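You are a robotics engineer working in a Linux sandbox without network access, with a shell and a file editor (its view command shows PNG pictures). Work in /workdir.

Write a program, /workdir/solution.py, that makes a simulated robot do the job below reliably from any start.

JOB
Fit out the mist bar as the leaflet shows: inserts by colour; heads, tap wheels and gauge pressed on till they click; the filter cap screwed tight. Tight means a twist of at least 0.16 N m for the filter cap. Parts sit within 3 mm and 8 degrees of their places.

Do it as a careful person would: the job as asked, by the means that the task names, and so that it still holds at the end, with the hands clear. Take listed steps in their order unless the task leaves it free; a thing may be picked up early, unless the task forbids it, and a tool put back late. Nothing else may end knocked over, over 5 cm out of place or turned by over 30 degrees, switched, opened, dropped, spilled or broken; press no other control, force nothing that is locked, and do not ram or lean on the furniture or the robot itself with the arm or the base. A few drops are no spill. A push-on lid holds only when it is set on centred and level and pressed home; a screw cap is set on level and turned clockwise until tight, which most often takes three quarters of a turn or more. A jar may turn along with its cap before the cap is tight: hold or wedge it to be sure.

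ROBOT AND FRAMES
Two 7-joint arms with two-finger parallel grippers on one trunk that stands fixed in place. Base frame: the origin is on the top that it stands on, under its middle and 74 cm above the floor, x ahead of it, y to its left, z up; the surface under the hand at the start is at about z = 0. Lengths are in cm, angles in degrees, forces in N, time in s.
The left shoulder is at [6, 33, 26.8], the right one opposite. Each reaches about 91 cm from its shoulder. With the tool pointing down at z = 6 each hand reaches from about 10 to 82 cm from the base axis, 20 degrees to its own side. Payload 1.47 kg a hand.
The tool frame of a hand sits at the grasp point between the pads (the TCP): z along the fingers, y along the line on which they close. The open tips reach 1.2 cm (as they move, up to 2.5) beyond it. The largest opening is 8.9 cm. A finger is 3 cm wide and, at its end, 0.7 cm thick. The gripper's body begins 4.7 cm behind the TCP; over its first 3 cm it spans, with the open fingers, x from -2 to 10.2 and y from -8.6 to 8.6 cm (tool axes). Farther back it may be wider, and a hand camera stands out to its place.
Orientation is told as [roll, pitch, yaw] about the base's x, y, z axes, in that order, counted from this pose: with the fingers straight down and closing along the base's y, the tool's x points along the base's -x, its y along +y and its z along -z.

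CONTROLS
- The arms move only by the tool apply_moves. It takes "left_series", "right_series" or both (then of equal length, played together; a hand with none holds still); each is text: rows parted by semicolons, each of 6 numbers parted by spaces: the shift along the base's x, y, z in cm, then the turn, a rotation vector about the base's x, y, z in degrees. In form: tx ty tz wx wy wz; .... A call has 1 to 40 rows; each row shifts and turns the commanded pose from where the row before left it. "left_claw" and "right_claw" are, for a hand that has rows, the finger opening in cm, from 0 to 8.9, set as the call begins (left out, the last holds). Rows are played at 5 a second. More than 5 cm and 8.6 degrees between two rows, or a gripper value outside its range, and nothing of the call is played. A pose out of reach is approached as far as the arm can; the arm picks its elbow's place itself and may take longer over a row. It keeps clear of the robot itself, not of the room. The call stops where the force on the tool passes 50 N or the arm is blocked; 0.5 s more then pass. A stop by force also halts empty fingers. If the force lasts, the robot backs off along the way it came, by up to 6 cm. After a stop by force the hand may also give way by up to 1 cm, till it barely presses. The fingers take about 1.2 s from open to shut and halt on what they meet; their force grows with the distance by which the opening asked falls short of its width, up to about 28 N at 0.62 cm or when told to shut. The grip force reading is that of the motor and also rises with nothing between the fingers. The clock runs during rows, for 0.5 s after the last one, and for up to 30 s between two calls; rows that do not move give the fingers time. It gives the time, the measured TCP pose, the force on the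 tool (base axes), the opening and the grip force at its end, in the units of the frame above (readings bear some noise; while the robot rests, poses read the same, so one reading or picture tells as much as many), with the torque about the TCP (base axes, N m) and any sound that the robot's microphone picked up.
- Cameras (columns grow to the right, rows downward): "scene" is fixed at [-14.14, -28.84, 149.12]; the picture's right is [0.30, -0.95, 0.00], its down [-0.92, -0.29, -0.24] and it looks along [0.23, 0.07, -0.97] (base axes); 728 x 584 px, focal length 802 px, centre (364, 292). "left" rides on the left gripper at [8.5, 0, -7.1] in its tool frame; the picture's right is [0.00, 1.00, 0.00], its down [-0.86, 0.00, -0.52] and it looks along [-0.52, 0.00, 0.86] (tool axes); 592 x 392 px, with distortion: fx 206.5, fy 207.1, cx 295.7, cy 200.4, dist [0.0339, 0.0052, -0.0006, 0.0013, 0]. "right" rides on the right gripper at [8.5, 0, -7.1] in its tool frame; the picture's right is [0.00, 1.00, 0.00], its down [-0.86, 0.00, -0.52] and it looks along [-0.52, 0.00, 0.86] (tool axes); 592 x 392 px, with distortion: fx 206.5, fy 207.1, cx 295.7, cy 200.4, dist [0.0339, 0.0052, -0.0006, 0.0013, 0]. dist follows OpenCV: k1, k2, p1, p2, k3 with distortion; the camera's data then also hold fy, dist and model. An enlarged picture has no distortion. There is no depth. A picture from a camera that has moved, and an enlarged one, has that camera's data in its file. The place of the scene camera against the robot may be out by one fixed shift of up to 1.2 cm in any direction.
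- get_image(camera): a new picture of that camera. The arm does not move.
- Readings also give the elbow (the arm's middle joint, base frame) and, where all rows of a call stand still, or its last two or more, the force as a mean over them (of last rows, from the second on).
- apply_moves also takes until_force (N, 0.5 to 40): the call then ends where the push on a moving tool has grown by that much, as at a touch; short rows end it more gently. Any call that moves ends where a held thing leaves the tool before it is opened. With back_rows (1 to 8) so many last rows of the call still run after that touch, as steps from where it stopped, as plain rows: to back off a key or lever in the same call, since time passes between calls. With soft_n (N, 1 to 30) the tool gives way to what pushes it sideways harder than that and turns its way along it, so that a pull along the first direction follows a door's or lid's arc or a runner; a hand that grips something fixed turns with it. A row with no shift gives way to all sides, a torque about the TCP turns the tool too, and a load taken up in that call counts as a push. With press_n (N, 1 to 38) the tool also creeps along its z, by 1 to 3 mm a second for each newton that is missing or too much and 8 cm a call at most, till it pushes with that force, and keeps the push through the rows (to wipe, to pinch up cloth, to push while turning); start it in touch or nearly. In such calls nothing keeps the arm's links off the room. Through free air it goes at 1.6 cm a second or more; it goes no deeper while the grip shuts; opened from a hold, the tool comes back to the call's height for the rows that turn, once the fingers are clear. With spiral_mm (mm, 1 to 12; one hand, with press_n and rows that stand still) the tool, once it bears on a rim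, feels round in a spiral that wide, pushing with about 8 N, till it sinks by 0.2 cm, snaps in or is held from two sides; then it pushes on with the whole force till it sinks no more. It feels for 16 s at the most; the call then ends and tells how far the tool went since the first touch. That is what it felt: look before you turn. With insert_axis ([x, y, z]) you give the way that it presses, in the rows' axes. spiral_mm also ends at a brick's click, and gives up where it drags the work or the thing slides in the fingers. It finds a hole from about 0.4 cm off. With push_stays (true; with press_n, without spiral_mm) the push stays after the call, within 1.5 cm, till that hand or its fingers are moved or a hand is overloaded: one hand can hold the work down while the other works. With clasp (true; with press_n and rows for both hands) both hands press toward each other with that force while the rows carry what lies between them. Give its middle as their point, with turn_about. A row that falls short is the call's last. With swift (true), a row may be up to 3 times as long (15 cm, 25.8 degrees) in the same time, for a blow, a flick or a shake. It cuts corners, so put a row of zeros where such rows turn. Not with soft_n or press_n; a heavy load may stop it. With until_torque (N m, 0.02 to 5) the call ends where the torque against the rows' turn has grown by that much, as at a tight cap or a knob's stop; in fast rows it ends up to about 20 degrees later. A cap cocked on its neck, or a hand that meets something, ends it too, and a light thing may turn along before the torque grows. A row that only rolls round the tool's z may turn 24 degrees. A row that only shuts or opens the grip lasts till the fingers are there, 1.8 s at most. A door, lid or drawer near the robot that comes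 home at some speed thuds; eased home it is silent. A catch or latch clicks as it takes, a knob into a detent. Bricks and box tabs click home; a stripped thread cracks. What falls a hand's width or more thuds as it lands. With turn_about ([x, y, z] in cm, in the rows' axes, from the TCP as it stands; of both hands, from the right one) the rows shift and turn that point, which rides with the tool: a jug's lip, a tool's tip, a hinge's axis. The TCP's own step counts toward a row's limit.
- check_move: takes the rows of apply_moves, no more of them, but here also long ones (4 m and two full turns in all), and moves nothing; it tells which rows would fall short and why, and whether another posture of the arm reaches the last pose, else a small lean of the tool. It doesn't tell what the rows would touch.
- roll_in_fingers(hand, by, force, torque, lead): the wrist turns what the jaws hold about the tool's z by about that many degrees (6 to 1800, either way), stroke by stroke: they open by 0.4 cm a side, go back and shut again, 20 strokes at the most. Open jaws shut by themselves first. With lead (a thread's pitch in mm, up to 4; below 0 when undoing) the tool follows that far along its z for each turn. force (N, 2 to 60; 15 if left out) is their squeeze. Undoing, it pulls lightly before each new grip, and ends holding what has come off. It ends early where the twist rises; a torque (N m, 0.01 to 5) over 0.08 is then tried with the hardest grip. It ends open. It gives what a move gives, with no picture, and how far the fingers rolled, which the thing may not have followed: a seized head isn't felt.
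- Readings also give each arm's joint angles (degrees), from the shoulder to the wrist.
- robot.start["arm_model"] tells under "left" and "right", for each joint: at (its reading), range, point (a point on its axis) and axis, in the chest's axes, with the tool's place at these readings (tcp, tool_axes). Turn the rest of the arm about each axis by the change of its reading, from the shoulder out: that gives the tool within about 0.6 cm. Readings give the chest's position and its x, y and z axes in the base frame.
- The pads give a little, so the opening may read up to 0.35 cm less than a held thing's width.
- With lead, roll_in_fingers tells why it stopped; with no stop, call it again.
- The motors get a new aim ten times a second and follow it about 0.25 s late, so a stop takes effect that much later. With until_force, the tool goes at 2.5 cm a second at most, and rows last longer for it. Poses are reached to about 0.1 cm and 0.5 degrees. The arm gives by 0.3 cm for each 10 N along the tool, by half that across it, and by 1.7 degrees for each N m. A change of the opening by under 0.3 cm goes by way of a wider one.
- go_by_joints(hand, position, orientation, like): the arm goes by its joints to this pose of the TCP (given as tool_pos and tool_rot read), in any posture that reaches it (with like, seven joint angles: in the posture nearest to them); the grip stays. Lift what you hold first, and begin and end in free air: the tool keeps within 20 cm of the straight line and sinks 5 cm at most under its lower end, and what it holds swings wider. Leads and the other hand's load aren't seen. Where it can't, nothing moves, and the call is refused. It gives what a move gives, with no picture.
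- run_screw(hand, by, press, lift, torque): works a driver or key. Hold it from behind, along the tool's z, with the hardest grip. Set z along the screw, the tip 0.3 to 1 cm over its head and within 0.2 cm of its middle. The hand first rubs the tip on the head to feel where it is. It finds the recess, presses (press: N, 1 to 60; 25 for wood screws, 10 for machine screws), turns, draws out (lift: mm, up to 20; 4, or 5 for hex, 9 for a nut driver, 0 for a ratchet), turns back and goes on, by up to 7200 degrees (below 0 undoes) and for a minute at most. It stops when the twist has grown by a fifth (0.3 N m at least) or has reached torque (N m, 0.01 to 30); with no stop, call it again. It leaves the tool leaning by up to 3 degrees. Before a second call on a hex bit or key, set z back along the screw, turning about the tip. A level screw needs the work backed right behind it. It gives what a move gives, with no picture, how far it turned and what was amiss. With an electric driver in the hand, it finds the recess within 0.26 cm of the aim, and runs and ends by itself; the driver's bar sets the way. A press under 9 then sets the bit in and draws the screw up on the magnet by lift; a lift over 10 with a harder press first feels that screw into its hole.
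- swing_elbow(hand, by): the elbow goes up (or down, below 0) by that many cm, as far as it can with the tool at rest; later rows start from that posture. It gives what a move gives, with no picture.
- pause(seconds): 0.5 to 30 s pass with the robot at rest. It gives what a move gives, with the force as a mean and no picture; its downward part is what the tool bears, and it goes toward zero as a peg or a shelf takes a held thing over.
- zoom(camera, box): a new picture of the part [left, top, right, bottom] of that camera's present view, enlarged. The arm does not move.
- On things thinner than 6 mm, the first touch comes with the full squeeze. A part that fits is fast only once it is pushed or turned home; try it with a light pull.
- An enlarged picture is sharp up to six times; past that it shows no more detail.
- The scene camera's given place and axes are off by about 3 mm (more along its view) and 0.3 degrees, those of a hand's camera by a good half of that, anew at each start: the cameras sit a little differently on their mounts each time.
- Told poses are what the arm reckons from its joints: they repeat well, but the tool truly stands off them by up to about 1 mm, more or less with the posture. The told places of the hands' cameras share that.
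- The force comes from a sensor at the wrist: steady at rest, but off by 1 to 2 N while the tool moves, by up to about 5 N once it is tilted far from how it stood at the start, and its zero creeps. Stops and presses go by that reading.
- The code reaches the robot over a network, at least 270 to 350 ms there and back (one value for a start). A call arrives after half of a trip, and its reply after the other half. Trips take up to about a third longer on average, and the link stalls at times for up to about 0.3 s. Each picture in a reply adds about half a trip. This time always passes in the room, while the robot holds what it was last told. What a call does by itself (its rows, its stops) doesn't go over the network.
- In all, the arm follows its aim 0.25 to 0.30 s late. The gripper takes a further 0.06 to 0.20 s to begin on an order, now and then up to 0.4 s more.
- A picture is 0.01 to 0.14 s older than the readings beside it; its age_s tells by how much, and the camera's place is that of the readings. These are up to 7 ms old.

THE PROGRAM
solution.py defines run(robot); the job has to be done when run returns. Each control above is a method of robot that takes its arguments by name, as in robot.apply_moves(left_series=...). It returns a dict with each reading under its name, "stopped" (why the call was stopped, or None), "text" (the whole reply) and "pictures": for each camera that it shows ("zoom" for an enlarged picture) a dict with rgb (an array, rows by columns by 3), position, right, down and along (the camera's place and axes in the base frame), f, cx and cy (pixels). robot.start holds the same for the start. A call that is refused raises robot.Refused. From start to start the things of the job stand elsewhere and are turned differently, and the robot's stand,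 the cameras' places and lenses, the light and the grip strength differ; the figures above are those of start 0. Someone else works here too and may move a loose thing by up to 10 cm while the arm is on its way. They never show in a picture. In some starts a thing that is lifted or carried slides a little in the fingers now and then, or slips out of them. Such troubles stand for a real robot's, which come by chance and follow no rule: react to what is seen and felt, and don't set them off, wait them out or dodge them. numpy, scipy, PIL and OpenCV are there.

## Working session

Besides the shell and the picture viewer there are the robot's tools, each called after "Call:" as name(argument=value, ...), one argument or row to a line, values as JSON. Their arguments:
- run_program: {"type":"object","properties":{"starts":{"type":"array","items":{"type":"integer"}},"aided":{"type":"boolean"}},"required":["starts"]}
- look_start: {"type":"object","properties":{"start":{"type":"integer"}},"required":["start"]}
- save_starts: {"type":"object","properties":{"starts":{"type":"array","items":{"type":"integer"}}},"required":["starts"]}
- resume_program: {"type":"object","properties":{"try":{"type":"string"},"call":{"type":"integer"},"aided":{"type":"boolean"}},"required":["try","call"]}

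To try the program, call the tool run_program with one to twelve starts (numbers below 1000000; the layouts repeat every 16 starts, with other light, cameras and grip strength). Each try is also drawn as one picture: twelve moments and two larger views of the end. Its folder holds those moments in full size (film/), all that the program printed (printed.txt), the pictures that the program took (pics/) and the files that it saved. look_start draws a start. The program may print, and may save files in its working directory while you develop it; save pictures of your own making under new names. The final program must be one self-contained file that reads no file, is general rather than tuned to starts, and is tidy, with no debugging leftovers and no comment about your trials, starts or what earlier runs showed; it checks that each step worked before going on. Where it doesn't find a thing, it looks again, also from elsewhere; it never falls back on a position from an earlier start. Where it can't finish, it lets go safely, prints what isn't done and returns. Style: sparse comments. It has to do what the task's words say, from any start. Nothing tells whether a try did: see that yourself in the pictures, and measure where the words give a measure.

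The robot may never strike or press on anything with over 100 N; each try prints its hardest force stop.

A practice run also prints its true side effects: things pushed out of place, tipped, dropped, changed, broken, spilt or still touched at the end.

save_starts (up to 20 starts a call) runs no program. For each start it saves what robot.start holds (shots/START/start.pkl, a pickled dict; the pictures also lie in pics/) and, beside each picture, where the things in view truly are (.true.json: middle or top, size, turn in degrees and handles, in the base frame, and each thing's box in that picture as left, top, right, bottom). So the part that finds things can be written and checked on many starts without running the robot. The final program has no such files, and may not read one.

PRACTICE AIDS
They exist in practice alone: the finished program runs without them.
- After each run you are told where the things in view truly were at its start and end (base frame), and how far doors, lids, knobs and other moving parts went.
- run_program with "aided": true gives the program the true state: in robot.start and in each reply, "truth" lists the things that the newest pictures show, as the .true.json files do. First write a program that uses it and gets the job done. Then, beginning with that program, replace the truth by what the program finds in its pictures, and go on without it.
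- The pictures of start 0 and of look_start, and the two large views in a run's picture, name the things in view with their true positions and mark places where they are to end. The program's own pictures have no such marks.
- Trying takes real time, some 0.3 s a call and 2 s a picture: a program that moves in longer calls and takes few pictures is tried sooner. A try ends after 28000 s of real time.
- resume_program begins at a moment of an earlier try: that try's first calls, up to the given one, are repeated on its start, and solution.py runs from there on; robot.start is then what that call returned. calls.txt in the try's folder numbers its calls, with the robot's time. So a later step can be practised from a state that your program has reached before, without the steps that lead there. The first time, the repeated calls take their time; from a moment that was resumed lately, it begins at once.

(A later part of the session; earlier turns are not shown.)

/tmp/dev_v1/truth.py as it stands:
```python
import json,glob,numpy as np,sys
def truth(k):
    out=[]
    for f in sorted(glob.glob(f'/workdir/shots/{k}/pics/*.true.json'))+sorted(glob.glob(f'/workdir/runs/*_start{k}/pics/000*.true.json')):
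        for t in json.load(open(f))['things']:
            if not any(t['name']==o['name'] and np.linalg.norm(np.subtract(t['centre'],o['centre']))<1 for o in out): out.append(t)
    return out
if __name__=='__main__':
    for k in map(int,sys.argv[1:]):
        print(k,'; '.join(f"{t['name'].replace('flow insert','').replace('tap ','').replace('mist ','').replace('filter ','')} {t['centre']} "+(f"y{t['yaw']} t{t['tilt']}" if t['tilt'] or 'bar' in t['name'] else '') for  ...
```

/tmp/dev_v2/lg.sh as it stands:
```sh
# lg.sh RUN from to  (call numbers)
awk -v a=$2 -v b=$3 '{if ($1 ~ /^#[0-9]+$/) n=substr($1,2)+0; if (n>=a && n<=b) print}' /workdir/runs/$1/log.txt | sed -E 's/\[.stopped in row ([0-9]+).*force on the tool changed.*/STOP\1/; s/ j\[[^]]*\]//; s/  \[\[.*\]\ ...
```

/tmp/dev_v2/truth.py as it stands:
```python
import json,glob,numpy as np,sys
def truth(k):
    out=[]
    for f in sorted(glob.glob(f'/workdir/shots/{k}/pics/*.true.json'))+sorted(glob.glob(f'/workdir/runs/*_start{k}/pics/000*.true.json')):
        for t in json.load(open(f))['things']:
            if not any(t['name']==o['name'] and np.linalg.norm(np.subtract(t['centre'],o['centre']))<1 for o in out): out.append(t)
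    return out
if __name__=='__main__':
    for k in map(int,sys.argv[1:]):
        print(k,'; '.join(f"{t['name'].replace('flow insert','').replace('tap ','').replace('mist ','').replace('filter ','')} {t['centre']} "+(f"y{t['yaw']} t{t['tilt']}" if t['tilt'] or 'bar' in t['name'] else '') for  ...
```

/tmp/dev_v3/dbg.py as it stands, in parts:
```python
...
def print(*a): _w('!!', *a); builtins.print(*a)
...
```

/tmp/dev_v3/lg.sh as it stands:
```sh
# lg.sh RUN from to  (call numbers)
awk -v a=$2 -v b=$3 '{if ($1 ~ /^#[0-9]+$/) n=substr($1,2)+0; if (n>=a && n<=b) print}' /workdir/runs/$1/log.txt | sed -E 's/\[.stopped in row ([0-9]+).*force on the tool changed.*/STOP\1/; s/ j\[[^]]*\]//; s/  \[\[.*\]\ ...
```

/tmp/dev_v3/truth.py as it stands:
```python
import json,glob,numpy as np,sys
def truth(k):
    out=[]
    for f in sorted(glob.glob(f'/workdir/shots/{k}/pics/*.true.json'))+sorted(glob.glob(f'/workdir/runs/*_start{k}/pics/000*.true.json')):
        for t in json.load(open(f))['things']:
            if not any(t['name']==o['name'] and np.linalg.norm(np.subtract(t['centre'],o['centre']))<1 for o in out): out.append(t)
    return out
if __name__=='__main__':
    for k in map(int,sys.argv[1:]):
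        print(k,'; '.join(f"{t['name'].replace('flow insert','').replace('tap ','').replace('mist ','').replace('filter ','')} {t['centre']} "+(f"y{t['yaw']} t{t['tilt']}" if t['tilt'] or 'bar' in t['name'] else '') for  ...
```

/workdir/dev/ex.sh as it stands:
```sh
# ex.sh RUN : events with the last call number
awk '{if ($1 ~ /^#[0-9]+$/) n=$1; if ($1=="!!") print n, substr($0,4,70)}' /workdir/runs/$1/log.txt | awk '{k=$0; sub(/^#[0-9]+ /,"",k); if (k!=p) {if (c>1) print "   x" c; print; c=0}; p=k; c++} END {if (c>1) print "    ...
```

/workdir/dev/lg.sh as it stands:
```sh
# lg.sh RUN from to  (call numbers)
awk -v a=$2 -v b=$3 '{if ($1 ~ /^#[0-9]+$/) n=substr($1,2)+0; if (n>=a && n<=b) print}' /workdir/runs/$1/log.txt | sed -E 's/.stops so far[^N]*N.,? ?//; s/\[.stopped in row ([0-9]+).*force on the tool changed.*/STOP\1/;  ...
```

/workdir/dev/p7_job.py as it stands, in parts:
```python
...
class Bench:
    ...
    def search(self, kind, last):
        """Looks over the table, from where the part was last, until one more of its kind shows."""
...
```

```bash
cd /workdir/dev; W=230 sh lg.sh 016_start22 160 243; for s in 21 23 9 26 11 13 17; do echo == $s $(grep -E '^\s+#' ../runs/016_start$s/log.txt | grep -v pic | grep -v check | tail -1 | cut -c1-30); sh ex.sh 016_start$s; done
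```

```text
  #160 pic
locate <wheel [46.72 31.66 0.98] l21.2 h85 s0.84> 4 -> <wheel [46.65 31.68 1.12] l29.7 h83 s0.85>
  #161 314.1 L [46.81 32.73 3.03 82.75 29.60] F[-0.2, 0.1, -0.3] g4.00 uf4 []
  #162 316.1 L [46.81 32.74 3.04 82.75 29.60] F[-0.2, 0.2, -0.1] g2.41 claw0.0 []
pick  <wheel [46.72 31.66 0.98] l21.2 h85 s0.84> <wheel y0.0> [  ] -> <left [46.79 32.74 2.99 82.69 29.67] gap4.0 fin0 room3.69 held[0.00 0.00 2.15]>
  #163 320.0 L [37.20 -15.14 9.19 90.20 0.10] F[0.3, 0.3, 0.1] g2.41  []
  #164 pic
fit_bar [<bar [41.29 -15.25] 1.47> 0.43] [-0.05 0.13 -0.18 -0.16 -0.11 -0.36]
in_fingers <wheel [37.20 -15.12 6.99] l0.1 h90 s0.00> -> <wheel [36.83 -15.19 7.32] l0.1 h92 s0.98>
measure_held <wheel [0.05 0.37 1.87] l180.0 h41 s0.98> tilt 0.0
  #165 322.2 L [37.23 -15.57 8.26 90.10 0.60] F[-2.6, 1.5, 10.9] g2.41  []
  #166 324.0 L [37.32 -15.69 7.67 90.40 0.60] F[0.3, 0.1, -0.1] g2.41 uf7 STOP5
  #167 326.1 L [37.58 -15.07 8.89 90.40 0.30] F[0.1, 0.2, 0.1] g2.35  []
  #168 pic
fit_bar [<bar [41.17 -15.38] 0.28> 0.87] [-0.05 0.10 -0.12 -0.06 0.04 -0.27]
in_fingers <wheel [37.21 -15.13 7.02] l0.3 h72 s0.98> -> <wheel [37.22 -14.97 7.83] l0.3 h73 s1.00>
measure_held <wheel [-0.11 0.36 1.06] l180.0 h141 s1.00> tilt -0.0
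  #169 328.5 L [37.00 -15.94 7.39 90.20 0.40] F[-3.2, -0.3, 10.5] g2.35  []
  #170 330.1 L [37.21 -16.10 7.41 90.21 0.90] F[0.3, 0.1, 1.5] g2.35 uf7 STOP4
  #171 332.1 L [37.50 -15.17 7.99 90.10 0.00] F[0.3, 0.1, 0.0] g2.35  []
  #172 pic
fit_bar [<bar [41.16 -15.35] 0.29> 0.88] [-0.05 0.10 -0.12 -0.08 0.01 -0.29]
in_fingers <wheel [37.14 -15.06 6.93] l0.1 h178 s1.00> -> <wheel [37.15 -15.02 6.91] l0.1 h173 s1.00>
measure_held <wheel [-0.16 0.35 1.08] l180.0 h159 s1.00> tilt -0.0
  #173 334.1 L [37.78 -15.43 7.83 90.70 0.40] F[3.1, 5.3, 15.6] g2.35  []
  #174 335.6 L [37.88 -15.50 7.84 90.80 0.70] F[0.3, 0.6, 1.6] g2.35 uf7 STOP3
  #175 337.7 L [37.58 -15.27 8.08 90.20 0.20] F[0.5, 0.1, 0.2] g2.35  []
  #176 pic
fit_bar [<bar [41.14 -15.36] 0.30> 0.87] [-0.06 0.08 -0.09 -0.07 0.03 -0.27]
in_fingers <wheel [37.23 -15.12 7.00] l0.2 h116 s1.00> -> <wheel [37.11 -15.17 6.97] l0.2 h117 s0.86>
measure_held <wheel [-0.10 0.47 1.11] l180.0 h150 s0.86> tilt -0.0
  #177 339.6 L [37.90 -15.60 7.80 90.50 -0.00] F[3.9, 7.4, 16.6] g2.35  []
  #178 341.1 L [37.98 -15.69 7.84 90.60 0.40] F[0.2, 0.4, 1.6] g2.35 uf7 STOP4
!! the wheel does not go on
resting_place  L -0.02 <wheel y0.0> -> [22.45 -5.16 1.97 82.83 -0.02]
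  #179 343.9 L [22.39 -5.07 3.99 82.70 -0.30] F[0.1, 0.2, 0.2] g2.35  []
  #180 pic
in_fingers <wheel [21.94 -4.90 2.88] l0.3 h-100 s0.86> -> <wheel [22.10 -4.85 2.86] l0.3 h-100 s1.00>
measure_held <wheel [-0.17 0.32 1.13] l180.0 h153 s1.00> tilt -0.0
  #181 347.6 L [22.28 -5.23 2.53 82.70 0.10] F[0.2, 0.5, 0.7] g2.35 uf2.5 STOP12
  #182 349.9 L [22.28 -5.23 2.52 82.70 0.10] F[0.3, 0.2, 0.0] g3.80 claw3.7 []
  #183 355.4 L [29.99 54.08 32.02 135.30 0.00] F[0.1, 0.5, 0.0] g3.80  []
  #184 358.9 R [24.76 -9.92 16.14 299.70 -0.00] F[-0.4, 0.3, -0.2] g4.00  []
  #185 pic
locate <wheel [22.33 -5.33 0.95] l0.2 h159 s0.96> 1 -> <wheel [22.33 -5.35 0.86] l0.0 h155 s0.97>
hollowness None
hollowness 0.00
examine  R <wheel [21.99 -5.02 1.40] l0.2 h49 s1.00> 300.00 False -> [<wheel [22.33 -5.35 0.86] l0.0 h155 s0.97> []]
  #186 363.0 R [22.27 -5.30 5.72 300.20 0.00] F[-0.3, 0.3, 0.2] g4.00 claw4.0 []
  #187 pic
locate <wheel [22.33 -5.35 0.86] l0.0 h155 s0.97> 2 -> <wheel [22.33 -5.33 0.86] l0.0 h37 s0.89>
  #188 366.9 R [22.37 -5.36 3.01 300.20 0.00] F[-0.4, 0.3, 0.2] g4.00 uf4 []
  #189 369.0 R [22.38 -5.36 3.01 300.20 0.00] F[-0.4, 0.3, 0.1] g2.35 claw0.0 []
pick  <wheel [22.33 -5.35 0.86] l0.0 h155 s0.97> <wheel y0.0> [] -> <right [22.33 -5.33 3.01 300.00 0.00] gap4.0 fin0 room4.23 held[0.00 0.00 2.15]>
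  #190 371.6 R [37.21 -15.15 9.18 270.40 0.10] F[-0.3, 0.1, 0.2] g2.35  []
  #191 pic
fit_bar [<bar [41.53 -15.02] -0.05> 0.90] [0.05 -0.05 -0.09 0.05 -0.07 0.17]
in_fingers <wheel [37.21 -15.09 7.03] l0.1 h-135 s0.00> -> <wheel [37.21 -15.05 7.03] l0.1 h-135 s0.63>
measure_held <wheel [0.09 -0.00 2.15] l180.0 h18 s0.63> tilt 0.0
  #192 373.9 R [37.14 -15.08 7.83 270.30 0.10] F[-0.5, 0.2, 1.3] g2.35  []
  #193 375.2 R [37.17 -15.12 7.82 270.30 0.10] F[-0.7, 0.1, 1.8] g2.35 uf7 STOP3
  #194 377.3 R [37.22 -15.20 9.12 270.30 0.10] F[-0.4, 0.1, 0.0] g2.35  []
  #195 pic
fit_bar [<bar [41.57 -15.03] -0.04> 0.90] [0.05 -0.07 -0.07 0.05 -0.07 0.16]
in_fingers <wheel [37.21 -15.10 6.97] l0.2 h-26 s0.63> -> <wheel [37.24 -15.11 6.97] l0.2 h-26 s0.65>
measure_held <wheel [0.09 0.03 2.15] l180.0 h49 s0.65> tilt 0.0
  #196 379.4 R [37.20 -15.11 7.86 270.30 0.00] F[0.0, 0.5, 2.6] g2.35  []
  #197 380.9 R [37.30 -15.12 7.84 270.40 -0.30] F[0.0, 0.0, 1.9] g2.35 uf7 STOP4
  #198 383.0 R [37.05 -15.27 9.14 270.20 -0.10] F[-0.3, 0.1, 0.0] g2.35  []
  #199 pic
fit_bar [<bar [41.56 -15.04] -0.04> 0.89] [0.05 -0.06 -0.08 0.05 -0.07 0.16]
in_fingers <wheel [37.07 -15.19 6.99] l0.3 h19 s0.65> -> <wheel [37.07 -14.57 7.80] l13.4 h89 s0.90>
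measure_held <wheel [0.71 0.03 1.34] l166.7 h-0 s0.90> tilt 13.3
!! the wheel has turned in the fingers
  #200 check True
resting_place  R 13.29 <wheel y0.0> -> [22.47 -5.88 2.00 300.28 13.29]
  #201 386.8 R [22.45 -5.88 4.13 300.13 13.40] F[-0.1, 0.4, 0.1] g2.35  []
  #202 pic
in_fingers <wheel [21.98 -5.00 2.99] l0.3 h-128 s0.90> -> <wheel [22.28 -5.38 2.02] l12.7 h-61 s0.97>
measure_held <wheel [0.01 0.10 2.17] l179.3 h-0 s0.97> tilt 0.7
  #203 391.8 R [21.92 -5.07 3.02 300.30 0.90] F[-0.3, 0.4, 0.6] g2.35 uf2.5 STOP18
  #204 394.0 R [21.92 -5.08 3.01 300.30 0.90] F[-0.5, 0.1, 0.1] g3.80 claw3.7 []
  #205 397.3 R [24.71 -9.93 15.64 299.90 -0.10] F[-0.4, 0.4, -0.1] g3.80  []
  #206 pic
locate <wheel [22.01 -4.98 0.94] l0.2 h115 s0.98> 1 -> <wheel [22.01 -4.99 0.86] l0.0 h111 s0.98>
hollowness None
hollowness 0.01
examine  R <wheel [21.98 -4.98 0.85] l0.2 h-60 s1.00> 300.00 False -> [<wheel [22.01 -4.99 0.86] l0.0 h111 s0.98> []]
  #207 401.2 R [21.97 -4.96 5.78 299.90 -0.30] F[-0.4, 0.0, 0.2] g3.97 claw4.0 []
  #208 pic
locate <wheel [22.01 -4.99 0.86] l0.0 h111 s0.98> 2 -> <wheel [22.01 -4.98 0.86] l0.0 h22 s0.90>
  #209 404.9 R [22.03 -5.00 2.99 299.90 0.20] F[-0.4, 0.1, 0.2] g3.97 uf4 []
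  #210 407.0 R [22.03 -5.00 3.00 299.90 0.20] F[-0.4, 0.1, 0.1] g2.35 claw0.0 []
pick  <wheel [22.01 -4.99 0.86] l0.0 h111 s0.98> <wheel y0.0> [] -> <right [22.01 -4.98 3.01 300.00 0.00] gap4.0 fin0 room3.93 held[0.00 0.00 2.15]>
  #211 409.6 R [37.16 -15.11 9.09 270.50 0.20] F[-0.4, 0.1, 0.0] g2.35  []
  #212 pic
fit_bar [<bar [41.53 -15.04] -0.05> 0.89] [0.05 -0.05 -0.10 0.04 -0.07 0.17]
in_fingers <wheel [37.16 -15.08 6.95] l0.2 h-89 s0.00> -> <wheel [37.18 -15.06 6.95] l0.2 h-89 s0.61>
measure_held <wheel [0.05 0.02 2.14] l180.0 h23 s0.61> tilt 0.0
  #213 411.8 R [37.19 -15.07 7.84 270.50 -0.30] F[-0.7, 0.5, 2.0] g2.35  []
  #214 413.2 R [37.18 -15.07 7.84 270.50 -0.30] F[-0.5, 0.2, 1.3] g2.35 uf7 STOP3
  #215 415.3 R [37.24 -15.18 9.14 270.00 0.30] F[-0.4, 0.2, 0.3] g2.35  []
  #216 pic
fit_bar [<bar [41.57 -15.04] -0.01> 0.90] [0.05 -0.05 -0.10 0.04 -0.07 0.17]
in_fingers <wheel [37.27 -15.12 7.00] l0.5 h-143 s0.61> -> <wheel [37.29 -15.13 7.00] l0.5 h-143 s0.64>
measure_held <wheel [0.04 0.03 2.14] l180.0 h7 s0.64> tilt 0.0
  #217 417.5 R [37.14 -15.04 7.85 270.50 -0.10] F[-1.1, 0.6, 3.4] g2.35  []
  #218 418.9 R [37.23 -15.04 7.85 270.50 -0.30] F[-0.8, 0.3, 2.3] g2.35 uf7 STOP3
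  #219 421.0 R [37.08 -15.22 9.09 270.00 0.00] F[-0.5, 0.3, -0.1] g2.35  []
  #220 pic
fit_bar [<bar [41.56 -15.03] -0.05> 0.90] [0.05 -0.05 -0.10 0.05 -0.07 0.17]
in_fingers <wheel [37.11 -15.18 6.95] l0.1 h1 s0.64> -> <wheel [37.10 -15.12 6.95] l0.1 h1 s0.64>
measure_held <wheel [0.10 0.02 2.14] l180.0 h24 s0.64> tilt 0.0
  #221 423.2 R [37.18 -15.23 7.87 270.50 0.00] F[-0.5, 0.5, 1.9] g2.35  []
  #222 424.6 R [37.21 -15.23 7.86 270.50 0.00] F[-0.7, 0.6, 2.0] g2.35 uf7 STOP3
  #223 426.7 R [37.14 -15.23 9.09 270.40 0.20] F[-0.5, 0.2, 0.1] g2.35  []
  #224 pic
fit_bar [<bar [41.56 -15.03] -0.05> 0.89] [0.05 -0.06 -0.09 0.04 -0.08 0.16]
in_fingers <wheel [37.17 -15.12 6.95] l0.3 h-135 s0.64> -> <wheel [37.21 -15.17 6.95] l0.3 h-135 s0.66>
measure_held <wheel [0.05 0.06 2.14] l180.0 h11 s0.66> tilt 0.0
  #225 428.8 R [37.16 -14.97 7.78 270.40 0.20] F[-0.5, 0.3, 0.1] g2.35  []
  #226 430.7 R [37.16 -15.01 6.75 270.30 -0.10] F[-0.8, 0.2, 0.4] g2.35 uf7 STOP5
  #227 433.3 R [37.12 -15.00 5.85 270.30 -0.10] F[-0.6, -0.1, 0.2] g2.35 {'press_n': 12, 'spiral_mm': 4} ['the right tool went since the first touch: [-0.07, -0.05, -0.87]', 'heard: snap', 'stopped in row 3 (right hand): it sank a
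  #228 435.5 R [37.12 -15.00 5.84 270.30 0.00] F[-0.6, 0.1, 0.0] g3.28 claw3.2 []
fit  R <wheel y0.0> -> True
  #229 438.9 R [29.97 -54.01 31.95 224.90 0.10] F[-0.6, 0.3, -0.2] g3.28  []
  #230 440.8 L [33.01 40.66 15.65 150.00 -0.30] F[0.4, 0.3, 0.1] g3.80  []
  #231 pic
locate <wheel [38.37 37.68 0.87] l0.3 h-70 s0.96> 1 -> <wheel [38.37 37.68 0.86] l0.0 h-72 s0.93>
hollowness None
hollowness 0.00
examine  L <wheel [38.03 37.83 0.81] l0.2 h-146 s0.70> 150.00 False -> [<wheel [38.37 37.68 0.86] l0.0 h-72 s0.93> []]
  #232 444.2 L [38.33 37.65 5.73 150.10 0.20] F[0.4, 0.0, 0.2] g4.00 claw4.0 []
  #233 pic
locate <wheel [38.37 37.68 0.86] l0.0 h-72 s0.93> 2 -> <wheel [38.36 37.66 0.86] l0.0 h-94 s0.90>
  #234 447.6 L [38.41 37.71 3.05 150.10 0.10] F[0.2, 0.3, -0.2] g4.00 uf4 []
  #235 449.7 L [38.38 37.71 3.03 150.10 0.10] F[0.1, 0.4, -0.1] g2.35 claw0.0 []
pick  <wheel [38.37 37.68 0.86] l0.0 h-72 s0.93> <wheel y4.4> [] -> <left [38.36 37.66 3.01 150.00 0.00] gap4.0 fin0 room9.48 held[0.00 0.00 2.15]>
  #236 453.6 L [37.22 -10.77 9.19 90.00 0.30] F[-0.1, 0.2, -0.2] g2.35  []
  #237 pic
fit_bar [<bar [41.17 -15.32] 0.34> 0.86] [-0.05 0.09 -0.11 -0.14 0.03 -0.28]
in_fingers <wheel [37.22 -10.78 7.02] l0.3 h108 s0.00> -> <wheel [36.84 -10.92 7.01] l0.3 h109 s0.98>
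measure_held <wheel [0.14 0.38 2.18] l180.0 h83 s0.98> tilt 0.0
  #238 455.5 L [37.15 -10.86 7.73 90.60 -0.40] F[0.2, 0.1, 0.2] g2.35  []
  #239 457.6 L [37.14 -10.76 6.35 90.10 0.20] F[-0.1, -0.2, 0.1] g2.35 uf7 []
  #240 459.6 L [37.13 -10.81 6.05 90.00 0.20] F[-4.8, 5.0, 13.6] g2.35 uf17 ['heard: snap', ]
  #241 461.5 L [37.16 -10.72 5.75 90.50 -0.30] F[0.4, 0.2, 0.0] g3.28 claw3.2 []
fit  L <wheel y4.4> -> True
!! the wheel is not where it should be
  #242 465.9 L [29.95 53.99 31.95 134.70 0.20] F[0.3, 0.0, 0.1] g3.28  []
  #243 468.4 R [37.07 -13.64 23.93 270.11 6.80] F[-0.6, 0.0, 0.2] g3.28  []
== 21 #324 774.2 L [29.91 54.00 32
== 23 #387 877.2 L [30.00 54.03 31
== 9 #403 894.7 L [29.80 54.05 31
#326 the left arm fell short of its pose
#326 the gauge is not where it should be
#365 the screen does not go down to its seat
== 26 #409 944.1 R [30.00 -54.06 3
#251 the head is not where it should be
#321 the cap is not where it should be
== 11 #382 911.1 L [29.96 54.05 31
#207 the fingers did not get down around the red insert
#251 the head is not where it should be
== 13 #363 871.5 L [29.92 54.07 32
== 17 #393 915.1 L [30.04 54.00 31
#261 the head is not where it should be
```

```bash
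cd /workdir/dev; W=200 sh lg.sh 016_start30 640 700 | grep -v '^locate\|^hollow' | uniq -f1 | head -70;  W=200 sh lg.sh 016_start30 90 102; python3 truth.py 8 14 12
```

```text
  #640 816.9 R [40.43 9.11 8.38 274.20 0.50] F[-0.1, 0.0, -0.8] g3.24 claw3.2 
  #641 818.2 R [40.43 9.13 11.83 274.30 -0.20] F[0.5, 0.0, -0.6] g3.24  
  #642 820.3 R [40.45 9.13 11.86 274.30 -0.20] F[0.4, -0.2, -0.7] g0.00 claw0.0 
  #643 823.6 R [40.45 9.10 9.60 274.30 -0.20] F[0.2, -0.4, -0.1] g0.00 uf3 STOP12
press  R <screen y19.2> 3 -> -0.04
fit  R <screen y19.2> -> True
  #644 828.5 R [29.90 -54.06 32.03 224.80 0.20] F[0.5, -0.5, -1.1] g0.00  
  #645 830.5 L [42.59 37.36 17.19 134.80 0.00] F[0.2, -0.1, -0.7] g4.40  
  #646 pic
examine  L <cap [46.61 33.34 2.37] l0.2 h-169 s0.85> 135.00 False -> [<cap [46.57 33.31 2.50] l0.0 h143 s1.00> []]
  #647 834.0 L [46.63 33.32 8.11 135.20 -0.10] F[0.0, 0.1, -0.6] g6.52 claw6.5 
  #648 pic
  #649 838.0 L [46.57 33.33 4.74 135.20 -0.10] F[0.3, 0.0, -0.1] g6.52 uf4 
  #650 840.1 L [46.59 33.33 4.77 134.80 -0.10] F[0.3, 0.2, 0.1] g4.84 claw0.0 
pick  <cap [46.57 33.31 2.50] l0.0 h143 s1.00> <cap y19.2> [] -> <left [46.59 33.31 4.80 135.00 0.00] gap6.5 fin0 room11.71 held[0.00 0.00 2.30]>
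  #651 843.0 L [40.41 9.29 13.09 94.20 0.10] F[0.0, 0.4, -1.0] g4.84  
  #652 pic
fit_bar [<bar [43.90 -9.74] 4.15> 0.40] [-0.12 -0.07 0.60 0.14 0.03 0.04]
in_fingers <cap [40.41 9.27 10.82] l0.1 h94 s0.00> -> <cap [40.40 9.26 10.79] l0.1 h95 s1.00>
measure_held <cap [0.02 0.01 2.30] l180.0 h157 s1.00> tilt -0.0
  #653 845.1 L [40.49 9.26 11.64 94.20 0.10] F[0.1, 0.2, -0.8] g4.84  
  #654 848.1 L [40.36 9.31 9.07 94.30 0.10] F[0.0, 0.2, 0.0] g4.84 uf3.5 STOP10
  #655 915.9 L [40.41 9.20 8.57 -5.29 -0.50] F[0.2, 0.1, -0.8] g7.16 {'hand': 'left', 'by': 1440, 'force': 30, 'torque': 0.24, 'lead': 2} ['fingers rolled: 1000.0', 'strokes: 7']
  #656 917.4 L [40.40 9.20 8.56 -5.29 -0.50] F[0.2, 0.0, -0.8] g7.04 claw7.0 
  #657 918.7 L [40.42 9.28 8.14 -5.30 -0.10] F[0.2, 0.1, -0.4] g7.04 uf5 
  #658 944.4 L [40.40 9.26 8.13 85.20 0.10] F[0.3, 0.2, -0.8] g7.24 {'hand': 'left', 'by': 1440, 'force': 30, 'torque': 0.24, 'lead': 2} ['fingers rolled: 62.0', 'strokes: 3', 'stopped: the twist at t
  #659 945.7 L [40.36 9.33 12.43 85.20 0.10] F[0.3, 0.5, -0.5] g7.24  
  #660 948.2 L [40.37 9.31 12.44 85.20 0.10] F[0.3, 0.7, -0.6] g0.00 claw0.0 
  #661 951.3 L [40.37 9.30 10.29 85.20 0.10] F[0.1, 0.0, 0.4] g0.00 uf4 STOP11
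press  L <cap y19.2> 4 -> 0.05
fit  L <cap y19.2> -> True
  #662 953.9 L [17.15 30.00 16.66 135.10 -25.10] F[0.1, 0.3, -0.5] g0.00  
  #663 pic
examine  L <wheel [16.36 30.72 0.86] l0.0 h32 s0.98> 135.00 False -> [<wheel [16.39 30.74 0.86] l0.0 h26 s0.94> []]
  #664 check False
  #665 check True
  #666 957.1 L [16.51 30.63 5.83 119.85 -30.00] F[2.5, -0.9, 0.4] g4.08 claw4.0 
  #667 pic
  #668 959.6 L [16.43 30.73 5.29 119.95 -29.90] F[2.3, -1.0, 0.8] g4.08 uf4 ["left hand out of reach, approached as far as the arm can: row 4 (row 4: the arm would meet the robot's body; s"]
!! the fingers did not get down around the wheel
  #669 961.6 L [17.22 30.24 16.66 149.94 -25.00] F[-0.1, 0.5, -1.0] g4.00  
  #670 pic
  #671 964.7 L [17.93 34.02 18.08 244.35 -30.30] F[-0.2, 0.5, -0.3] g4.00  
  #672 pic
  #673 968.2 L [16.66 27.08 18.00 93.60 -29.80] F[0.0, 0.4, -0.7] g4.00  
  #674 pic
examine  L <wheel [16.37 30.70 0.86] l0.0 h121 s0.93> 150.00 True -> [<wheel [16.34 30.77 0.86] l0.0 h-90 s0.96> [  ]]
  #675 check False
  #676 check True
  #677 972.3 L [16.39 30.77 5.75 165.30 -30.00] F[-0.2, 0.5, -0.8] g4.00 claw4.0 
  #678 pic
  #679 975.9 L [16.42 30.70 3.17 164.75 -30.00] F[-0.1, 0.5, -0.4] g4.00 uf4 
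  #680 978.0 L [16.42 30.71 3.17 164.75 -29.90] F[-0.2, 0.5, -0.1] g2.36 claw0.0 
pick  <wheel [16.34 30.77 0.86] l0.0 h-90 s0.96> <wheel y8.8> [  ] -> <left [16.40 30.76 3.14 165.00 -30.00] gap4.0 fin-30 room1.68 held[1.10 0.00 2.00]>
  #681 check False
  #90 check False
  #91 check False
  #92 check False
  #93 check False
  #94 check False
  #95 check False
  #96 check False
  #97 check False
  #98 check False
!! there is no way to grip the wheel
  #99 175.4 L [17.16 30.12 16.71 134.90 -25.10] F[-0.2, -0.2, -0.1] g3.28  
  #100 pic
locate <wheel [16.39 30.72 0.90] l0.2 h11 s0.98> 1 -> <wheel [16.37 30.73 0.86] l0.0 h24 s0.97>
hollowness None
hollowness 0.02
examine  L <wheel [16.37 30.73 0.86] l0.0 h25 s0.95> 135.00 False -> [<wheel [16.37 30.73 0.86] l0.0 h24 s0.97> []]
  #101 check False
  #102 check False
8 blue  [32.1, -9.4, 1.5] ; blue  [26.5, -45.3, 1.5] ; screen [21.0, 7.1, 2.1] ; bar [41.8, 0.5, 2.8] y-89.0 t0; head [30.3, -37.8, 3.6] ; head [22.7, -1.1, 2.7] ; head [27.6, -7.1, 2.7] ; head [19.8, -23.5, 2.7] ; head [12.7, -25.4, 2.7] ; red  [14.8, -34.8, 1.5] ; red  [32.0, -30.8, 2.4] ; wheel [38.2, 48.6, 0.9] ; wheel [47.0, 41.2, 1.8] ; wheel [17.8, 42.7, 0.9] ; wheel [38.7, 37.5, 1.8] ; yellow  [25.5, -28.8, 2.4] 
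14 blue  [25.6, -14.6, 1.5] ; blue  [18.7, -35.5, 1.5] ; screen [27.1, -10.2, 2.1] ; bar [42.0, -4.7, 2.8] y-86.0 t0; head [30.7, -27.4, 3.6] ; head [53.1, -40.6, 1.4] y89.0 t90; head [16.3, -40.5, 2.7] ; head [12.6, -48.4, 2.7] ; head [54.3, -36.3, 1.4] y93.0 t90; red  [29.1, -37.4, 2.4] ; red  [33.1, -36.5, 2.4] ; wheel [16.3, 30.7, 0.9] ; wheel [26.8, 22.8, 1.8] ; wheel [57.8, 21.6, 0.9] ; wheel [32.0, -2.3, 0.9] ; wheel [36.7, 22.9, 1.8] 
12 blue  [33.2, -13.3, 2.4] ; blue  [27.4, -25.5, 2.4] ; screen [65.6, 28.6, 2.1] ; bar [39.3, 9.5, 2.8] y-86.0 t0; head [60.0, -22.8, 2.7] ; head [48.0, -19.2, 3.6] ; head [13.5, -23.2, 2.7] ; head [24.0, 3.7, 2.7] ; head [15.4, -13.6, 2.7] ; red  [33.1, -21.5, 2.4] ; wheel [28.0, 22.4, 0.9] ; wheel [18.4, 32.4, 0.9] ; wheel [26.9, 54.4, 0.9] ; wheel [31.9, 37.6, 1.8] ; wheel [26.8, 40.3, 1.8] ; yellow  [22.3, -10.5, 1.5] 
```

```bash
cd /workdir/dev; W=220 sh lg.sh 016_start24 228 244;  W=220 sh lg.sh 016_start28 212 226; grep -E '^\s+#(21[89]|22[0-3]) ' ../runs/016_start28/log.txt | cut -c1-330; grep -E '^\s+#(32[4-7]) ' ../runs/016_start9/log.txt | cut -c1-330;  W=220 sh lg.sh 016_start9 358 380
```

```text
  #228 check False
  #229 check False
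  #230 check False
  #231 check False
  #232 check False
  #233 check False
  #234 check False
  #235 check False
  #236 check False
!! there is no way to grip the red insert
  #237 447.6 R [15.77 -34.50 17.33 195.23 -25.20] F[0.1, 0.3, 0.4] g0.00  
  #238 pic
locate <red [14.82 -34.75 1.58] l0.3 h36 s0.94> 1 -> <red [14.77 -34.76 1.50] l0.0 h66 s0.95>
examine  R <red [14.77 -34.76 1.50] l0.0 h83 s0.94> 195.00 False -> [<red [14.77 -34.76 1.50] l0.0 h66 s0.95> []]
  #239 check False
  #240 check False
  #241 check False
  #242 check False
  #243 check False
  #244 check False
  #212 431.5 L [41.52 -0.04 10.83 94.00 0.20] F[-0.1, 0.4, -0.2] g2.81  
  #213 434.6 L [41.50 -0.14 7.93 94.00 -0.20] F[-1.8, 2.1, 3.0] g2.81 uf7 
  #214 437.0 L [41.49 -0.13 7.21 94.10 -0.00] F[-0.3, 1.1, 1.3] g2.81 uf17 ['heard: snap', 'stopped in row 7 (left hand): the force on the tool changed by as much as was asked; the commanded pose now li']
  #215 439.3 L [41.49 -0.13 7.20 94.10 -0.00] F[0.3, 0.1, 0.0] g3.69 claw3.7 
fit  L <head y-4.4> -> True
  #216 442.6 L [18.30 -8.62 17.76 59.90 -0.20] F[0.2, 0.2, -0.3] g3.69  
  #217 pic
locate <head [15.31 -13.63 2.63] l0.3 h-100 s0.78> 1 -> <head [15.30 -13.65 2.70] l0.0 h54 s0.87>
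examine  L <head [15.50 -13.57 2.83] l0.3 h-55 s0.79> 60.00 False -> [<head [15.30 -13.65 2.70] l0.0 h54 s0.87> []]
  #218 446.3 L [15.34 -13.61 9.36 59.90 0.00] F[0.3, 0.1, -0.2] g4.40 claw4.4 
  #219 pic
locate <head [15.30 -13.65 2.70] l0.0 h54 s0.87> 2 -> <head [15.30 -13.66 2.70] l0.0 h-108 s0.91>
  #220 451.4 L [15.32 -13.72 4.12 59.90 0.00] F[0.2, 0.5, 0.0] g4.40 uf4 
  #221 453.5 L [15.33 -13.71 4.13 60.00 0.00] F[0.1, 0.5, 0.0] g2.81 claw0.0 
pick  <head [15.30 -13.65 2.70] l0.0 h54 s0.87> <head y0.0> [] -> <left [15.30 -13.66 4.10 60.00 0.00] gap4.4 fin0 room4.29 held[0.00 0.00 1.40]>
  #222 454.8 L [15.25 -13.68 12.86 60.00 0.00] F[0.1, 0.1, -0.5] g2.81  ['left hand out of reach, approached as far as the arm can: row 2 (row 2: the arm would meet the other arm; shor']
!! the left arm fell short of its pose
resting_place  L 0.00 <head y0.0> -> [19.00 -3.53 4.13 79.61 0.00]
  #223 456.3 L [15.27 -13.72 12.87 60.00 0.00] F[0.1, 0.2, -0.6] g2.81  ['left hand out of reach, approached as far as the arm can: row 1 (row 1: the arm would meet the other arm; shor']
!! the left arm fell short of its pose
resting_place  L 0.00 <head y0.0> -> [19.00 -3.53 4.13 79.61 0.00]
  #224 457.7 L [15.26 -13.72 12.87 60.00 0.00] F[0.0, 0.3, -0.4] g2.81  ['left hand out of reach, approached as far as the arm can: row 1 (row 1: the arm would meet the other arm; shor']
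!! the left arm fell short of its pose
resting_place  L 0.00 <head y0.0> -> [19.00 -3.53 4.13 79.61 0.00]
  #225 459.1 L [15.27 -13.72 12.87 60.00 0.00] F[0.0, 0.2, -0.5] g2.81  ['left hand out of reach, approached as far as the arm can: row 1 (row 1: the arm would meet the other arm; shor']
!! the left arm fell short of its pose
resting_place  L 0.00 <head y0.0> -> [19.00 -3.53 4.13 79.61 0.00]
  #226 460.5 L [15.26 -13.72 12.87 60.00 0.00] F[0.2, 0.2, -0.3] g2.81  ['left hand out of reach, approached as far as the arm can: row 1 (row 1: the arm would meet the other arm; shor']
!! the left arm fell short of its pose
resting_place  L 0.00 <head y0.0> -> [19.00 -3.53 4.13 79.61 0.00]
  #218 446.3 L [15.34 -13.61 9.36 59.90 0.00] F[0.3, 0.1, -0.2] g4.40 j[47, 14, 32, 126, -11] {'left_claw': 4.400005635965087} 
  #219 pic
  #220 451.4 L [15.32 -13.72 4.12 59.90 0.00] F[0.2, 0.5, 0.0] g4.40 j[50, 22, 29, 126, -18] {'until_force': 4} 
  #221 453.5 L [15.33 -13.71 4.13 60.00 0.00] F[0.1, 0.5, 0.0] g2.81 j[50, 22, 29, 126, -18] {'left_claw': 0.0} 
  #222 454.8 L [15.25 -13.68 12.86 60.00 0.00] F[0.1, 0.1, -0.5] g2.81 j[45, 10, 34, 124, -8]  ['left hand out of reach, approached as far as the arm can: row 2 (row 2: the arm would meet the other arm; shor']
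  #223 456.3 L [15.27 -13.72 12.87 60.00 0.00] F[0.1, 0.2, -0.6] g2.81 j[45, 10, 34, 124, -8]  ['left hand out of reach, approached as far as the arm can: row 1 (row 1: the arm would meet the other arm; shor']
  #324 639.1 L [23.25 35.41 4.55 150.17 -15.00] F[1.0, -0.2, 0.5] g3.56 j[-16, -30, 20, 176, 4] {'left_claw': 0.0} 
  #325 check True
  #326 641.8 L [32.33 42.40 13.53 167.03 -15.10] F[0.7, -0.5, -0.5] g0.00 j[-29, -19, 14, 150, -2]  ['stopped in row 7 (left hand): the held thing left the tool; the commanded pose is now the measured one']
  #327 644.7 L [32.49 49.83 24.02 90.02 7.00] F[0.7, -0.1, -0.1] g0.00 j[-15, -30, -18, 141, -3]  
  #358 698.9 L [34.10 34.67 6.32 87.11 -6.10] F[0.5, -0.2, 0.4] g4.00 uf4 
  #359 701.0 L [34.10 34.67 6.33 87.11 -6.10] F[0.6, 0.1, 0.3] g2.32 claw0.0 
pick  <screen [34.15 35.05 2.07] l7.7 h-90 s0.83> <screen y19.2> [] -> <left [34.09 34.61 6.28 87.08 -6.41] gap4.0 fin0 room12.60 held[0.00 0.00 3.46]>
  #360 703.8 L [41.96 14.75 13.24 85.30 -0.40] F[0.9, -0.3, 0.0] g2.32  
  #361 pic
fit_bar [<bar [42.36 -4.50] -5.05> 0.97] [0.03 -0.07 0.12 0.09 -0.04 -0.01]
in_fingers <screen [41.98 14.73 9.73] l0.5 h-132 s0.00> -> <screen [41.85 14.86 9.74] l0.5 h-131 s0.89>
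measure_held <screen [-0.07 0.13 3.50] l180.0 h23 s0.89> tilt 0.0
  #362 705.8 L [42.00 14.71 11.76 84.80 0.30] F[0.9, -0.1, 0.0] g2.32  
  #363 707.6 L [42.16 14.82 10.90 84.80 -0.20] F[0.8, -0.2, 0.3] g2.32 uf3.5 STOP5
  #364 723.7 L [42.21 15.34 9.19 84.00 -1.30] F[1.1, -0.9, 0.2] g2.32 {'press_n': 5, 'spiral_mm': 4} ['the left tool went since the first touch: [0.02, 0.54, -1.71]', 'stopped in row 3 (left hand): it sank and bears agai
  #365 725.0 L [42.21 15.33 9.18 84.00 -1.30] F[0.9, -0.8, -0.2] g2.32 uf3.5 STOP2
!! the screen does not go down to its seat
resting_place  L 0.01 <screen y19.2> -> [44.65 26.48 5.60 110.44 0.01]
  #366 727.7 L [44.65 26.54 7.76 110.80 0.60] F[0.7, -0.3, 0.1] g2.32  
  #367 pic
in_fingers <screen [44.51 26.53 4.25] l0.6 h111 s0.89> -> <screen [44.54 26.34 4.29] l0.6 h111 s0.74>
measure_held <screen [0.12 0.18 3.48] l180.0 h171 s0.74> tilt -0.0
  #368 731.6 L [44.65 26.67 6.39 110.30 0.10] F[0.5, 0.0, 0.9] g2.32 uf2.5 STOP11
  #369 733.9 L [44.66 26.67 6.39 110.30 0.10] F[0.9, -0.1, 0.1] g3.73 claw3.7 
  #370 736.8 L [43.11 32.08 17.78 105.30 -0.20] F[0.8, -0.4, -0.2] g3.73  
  #371 pic
locate <screen [44.79 25.99 2.85] l1.9 h-80 s0.64> 1 -> <screen [44.81 25.90 3.00] l0.0 h110 s0.73>
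examine  L <screen [44.53 26.49 2.92] l0.1 h112 s1.00> 105.00 False -> [<screen [44.81 25.90 3.00] l0.0 h110 s0.73> []]
  #372 740.4 L [44.77 25.87 9.09 104.90 -0.20] F[0.8, -0.3, -0.1] g4.05 claw4.0 
  #373 pic
locate <screen [44.81 25.90 3.00] l0.0 h110 s0.73> 2 -> <screen [44.79 25.91 3.00] l0.0 h55 s0.66>
  #374 744.3 L [44.83 25.97 6.42 104.90 0.20] F[0.7, -0.2, -0.1] g4.05 uf4 
  #375 746.1 L [44.83 25.97 6.43 104.90 0.20] F[0.8, 0.1, 0.2] g2.37 claw0.0 
pick  <screen [44.81 25.90 3.00] l0.0 h110 s0.73> <screen y19.2> [] -> <left [44.79 25.91 6.46 105.00 0.00] gap4.0 fin0 room4.56 held[0.00 0.00 3.46]>
  #376 748.6 L [41.88 14.87 13.20 85.20 -0.20] F[0.8, -0.4, 0.0] g2.37  
  #377 pic
fit_bar [<bar [42.36 -4.50] -5.01> 0.86] [0.03 -0.07 0.12 0.10 -0.04 -0.01]
in_fingers <screen [41.86 14.84 9.77] l0.4 h-38 s0.00> -> <screen [41.73 14.97 9.70] l6.9 h-92 s0.91>
measure_held <screen [-0.08 0.14 3.50] l173.3 h-0 s0.91> tilt 6.7
  #378 751.1 L [42.12 15.11 11.77 84.96 6.60] F[0.7, -0.2, -0.2] g2.37  
  #379 752.9 L [42.15 15.13 10.95 84.89 6.80] F[0.9, 0.2, 0.2] g2.37 uf3.5 STOP5
  #380 758.9 L [42.15 15.09 8.51 84.76 5.90] F[0.7, 0.0, 0.1] g2.37 {'press_n': 5, 'spiral_mm': 4} ['the left tool went since the first touch: [-0.03, -0.06, -2.39]', 'stopped in row 3 (left hand): it sank and bears agai
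```

```bash
cd /workdir/runs/016_start30; ls | head; sed -n '678,686p' calls.txt | cut -c1-700; grep -E '^\s+#(66[6-9]|67[7-9]|680) ' log.txt | cut -c1-200; cd ../016_start24; sed -n '224,238p' calls.txt | cut -c1-500
```

```text
calls.txt
film
film.png
log.txt
pics
printed.txt
solution.py
678 972.7 s zoom
679 975.9 s apply_moves
680 978.0 s apply_moves
681 978.7 s check_move
682 979.0 s check_move
683 979.3 s check_move
684 979.7 s check_move
685 980.0 s check_move
686 980.4 s check_move
  #666 957.1 L [16.51 30.63 5.83 119.85 -30.00] F[2.5, -0.9, 0.4] g4.08 j[16, -36, 27, 178, 3] {'left_claw': 4.000000693442727} 
  #667 pic
  #668 959.6 L [16.43 30.73 5.29 119.95 -29.90] F[2.3, -1.0, 0.8] g4.08 j[16, -35, 27, 178, 3] {'until_force': 4} ["left hand out of reach, approached as far as the arm can: row 4 (row 4: the arm woul
  #669 961.6 L [17.22 30.24 16.66 149.94 -25.00] F[-0.1, 0.5, -1.0] g4.00 j[4, -53, 16, 166, 5]  
  #677 972.3 L [16.39 30.77 5.75 165.30 -30.00] F[-0.2, 0.5, -0.8] g4.00 j[-12, -31, 31, 174, 15] {'left_claw': 4.000001010359386} 
  #678 pic
  #679 975.9 L [16.42 30.70 3.17 164.75 -30.00] F[-0.1, 0.5, -0.4] g4.00 j[-13, -23, 33, 175, 14] {'until_force': 4} 
  #680 978.0 L [16.42 30.71 3.17 164.75 -29.90] F[-0.2, 0.5, -0.1] g2.36 j[-13, -23, 33, 175, 14] {'left_claw': 0.0} 
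224 441.4 s zoom
225 442.7 s check_move
226 443.0 s check_move
227 443.3 s check_move
228 443.6 s check_move
229 444.0 s check_move
230 444.3 s check_move
231 444.6 s check_move
232 444.9 s check_move
233 445.2 s check_move
234 445.6 s check_move
235 445.9 s check_move
236 446.2 s check_move
237 447.6 s apply_moves
238 447.9 s zoom
```

```bash
cd /workdir/dev; W=260 sh lg.sh 016_start22 20 42 | cut -c1-260; python3 - <<'E'
import re,glob,numpy as np
for f in sorted(glob.glob('/workdir/runs/016_*/log.txt')):
    J=[list(map(int,m[1].split(','))) for l in open(f) for m in [re.search(r' j\[(.*?)\]',l)] if m]
    J=np.array(J)[:330]; print(f[14:26],J.min(0),J.max(0),(abs(J[:,2])>90).sum())
E
```

```text
  #20 27.1 R [34.86 -15.19 38.00 270.04 7.10] F[0.0, -0.1, 0.1] g8.87  
  #21 pic
  #22 30.0 R [40.42 -16.77 14.50 270.08 -24.90] F[-0.3, -0.7, 0.1] g8.87  
  #23 pic
  #24 32.7 R [35.24 -14.96 19.75 179.90 0.00] F[0.2, -0.1, -0.1] g8.87  
  #25 pic
  #26 35.4 R [40.69 -13.73 14.53 90.14 -24.80] F[-0.1, 0.0, 0.4] g8.87  
  #27 pic
fit_bar [<bar [41.62 -15.08] -0.04> 0.91] [0.05 -0.07 -0.08 0.02 -0.01 0.20]
  #28 38.7 R [29.93 -53.92 31.93 225.10 0.00] F[0.1, 0.2, 0.0] g8.87  
  #29 42.9 L [40.43 -13.48 14.76 90.26 -24.90] F[0.2, 0.0, 0.5] g8.87  
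  #30 pic
  #31 45.6 L [35.02 -15.33 19.76 180.20 0.00] F[-0.1, -0.1, -0.2] g8.87  
  #32 pic
  #33 48.3 L [40.65 -16.76 14.64 269.97 -25.10] F[-0.2, -0.3, -0.3] g8.87  
  #34 pic
fit_bar [<bar [41.65 -15.10] 0.31> 0.46] [-0.04 0.09 -0.13 -0.14 -0.06 -0.33]
survey <bar [41.65 -15.10] 0.31> [<yellow [24.92 -25.63 1.71] l0.4 h56 s0.95> <red [34.57 -38.55 2.43] l0.2 h-65 s0.91> <red [23.86 -39.65 2.32] l0.2 h-173 s0.90> <wheel [27.54 13.52 1.77] l0.0 h73 s0.87> <wheel [50.73 20.44 1.26] l0.1 h-20 s0.87> <gauge [10.5
  #35 61.6 L [30.01 53.94 31.93 134.60 -0.10] F[0.0, -0.1, 0.2] g8.87  
  #36 64.5 R [32.55 -7.28 16.37 300.00 -0.30] F[-0.2, -0.1, -0.2] g8.87  
  #37 pic
locate <wheel [29.94 -2.26 0.92] l0.2 h135 s0.97> 1 -> <wheel [29.94 -2.27 0.86] l0.0 h101 s0.98>
hollowness None
hollowness 0.00
examine  R <wheel [29.88 -2.39 1.60] l0.3 h77 s0.80> 300.00 False -> [<wheel [29.94 -2.27 0.86] l0.0 h101 s0.98> []]
  #38 68.2 R [29.96 -2.35 5.76 300.20 0.10] F[0.1, 0.0, -0.2] g4.00 claw4.0 
  #39 pic
locate <wheel [29.94 -2.27 0.86] l0.0 h101 s0.98> 2 -> <wheel [29.94 -2.27 0.86] l0.0 h86 s0.45>
!! the wheel is not where it should be
  #40 71.9 R [29.81 -9.57 23.89 269.91 7.00] F[-0.1, -0.1, 0.1] g4.00  
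  #41 pic
search  wheel [29.94 -2.27 0.86] -> None
  #42 77.0 R [30.00 -54.06 32.00 224.80 0.00] F[0.0, 0.0, 0.2] g4.00  
016_start11/ [ -74 -100 -152   71  -68] [164  50 102 178  52] 8
016_start13/ [ -87  -66 -157   64  -39] [121  56 127 178  45] 16
016_start15/ [-175  -76  -54   62 -125] [ 92  83 163 179  50] 81
016_start17/ [-176  -72  -50   70  -87] [ 53 105 173 177 105] 164
016_start21/ [-33 -76 -58  65 -48] [ 82  46  41 180  40] 0
016_start22/ [ -43  -80 -118   64  -48] [104  45  56 165  46] 2
016_start23/ [-127  -65  -71   93  -50] [ 81  30 116 179  40] 3
016_start24/ [ -45  -73 -104   71  -34] [ 88  35  53 179  38] 1
016_start26/ [-35 -72 -55  70 -32] [ 82  45  68 180  48] 0
016_start28/ [-48 -66 -47  79 -34] [ 68  32  41 179  42] 0
016_start30/ [ -59  -70 -108   76  -54] [ 69  38  34 178  40] 3
016_start9/l [ -40  -78 -111   73  -67] [ 50  40  48 179  40] 5
```

```bash
cd /workdir/dev; W=200 sh lg.sh 016_start22 43 160 | grep -v '^locate\|^hollow\|pic$' | awk '/^fit |^press|^pick|uf|spiral|!!|measure_held|fit_bar/' | cut -c1-190 | head -90
```

```text
  #47 87.0 L [20.69 1.61 3.05 90.10 -0.20] F[0.0, -0.1, 0.1] g4.03 uf4 
pick  <wheel [20.67 1.65 0.86] l0.0 h-87 s0.98> <wheel y-8.8> [] -> <left [20.66 1.61 3.01 90.00 0.00] gap4.0 fin0 room0.74 held[0.00 0.00 2.15]>
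fit_bar [<bar [40.96 -15.11] 3.91> 0.38] [-0.06 0.19 -0.29 -0.24 -0.05 -0.30]
measure_held <wheel [0.12 0.38 2.19] l180.0 h92 s0.98> tilt -0.0
  #52 95.8 L [37.73 -23.88 7.10 90.50 0.10] F[0.2, -0.1, 1.0] g2.35 uf7 STOP6
  #53 102.3 L [37.15 -24.10 6.01 90.59 1.10] F[0.2, -0.3, 0.8] g2.35 {'press_n': 12, 'spiral_mm': 4} ['the left tool went since the first touch: [-0.61, -0.14, -1.09]', 'heard: snap', 'stopp
fit  L <wheel y-8.8> -> True
  #60 115.7 L [27.52 13.54 3.88 60.10 0.00] F[-0.1, -0.3, 0.3] g4.00 uf4 
pick  <wheel [27.54 13.51 1.63] l5.0 h-117 s0.98> <wheel y-4.4> [] -> <left [27.46 13.54 3.91 60.00 0.00] gap4.0 fin0 room2.91 held[0.00 0.00 2.15]>
fit_bar [<bar [41.26 -15.08] 3.44> 0.40] [-0.05 0.21 -0.32 -0.27 -0.05 -0.31]
measure_held <wheel [-0.09 0.42 2.11] l180.0 h74 s0.98> tilt 0.0
  #65 125.0 L [37.76 -19.68 7.08 90.60 0.10] F[-0.4, 0.2, 1.2] g2.35 uf7 STOP6
  #66 132.3 L [37.15 -19.86 5.99 90.50 0.50] F[0.0, -1.3, 0.8] g2.35 {'press_n': 12, 'spiral_mm': 4} ['the left tool went since the first touch: [-0.7, -0.1, -1.08]', 'heard: snap', 'stopped
fit  L <wheel y-4.4> -> True
  #77 158.1 L [52.08 20.06 2.99 170.76 -32.00] F[-0.7, -0.3, 0.3] g4.00 uf4 
pick  <wheel [50.87 20.38 1.09] l32.0 h-8 s0.76> <wheel y0.0> [  ] -> <left [52.00 20.04 2.98 170.48 -31.72] gap4.1 fin0 room4.07 held[0.00 0.00 2.15]>
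fit_bar [<bar [41.17 -15.35] 0.36> 0.68] [-0.05 0.09 -0.11 -0.09 -0.01 -0.30]
measure_held <wheel [-0.03 0.42 2.19] l180.0 h6 s0.96> tilt 0.0
  #82 169.1 L [37.28 -15.35 6.64 90.40 -0.10] F[-0.9, 2.7, 4.7] g2.44 uf7 
  #83 171.3 L [37.20 -15.62 5.98 90.30 0.30] F[-5.7, 5.3, 16.6] g2.35 uf17 
  #87 179.4 L [37.39 -15.69 8.05 90.30 0.10] F[-0.7, 1.1, 2.9] g0.00 uf26 STOP14
press  L <wheel y0.0> 26 -> 0.89
!! the wheel is not where it should be
```

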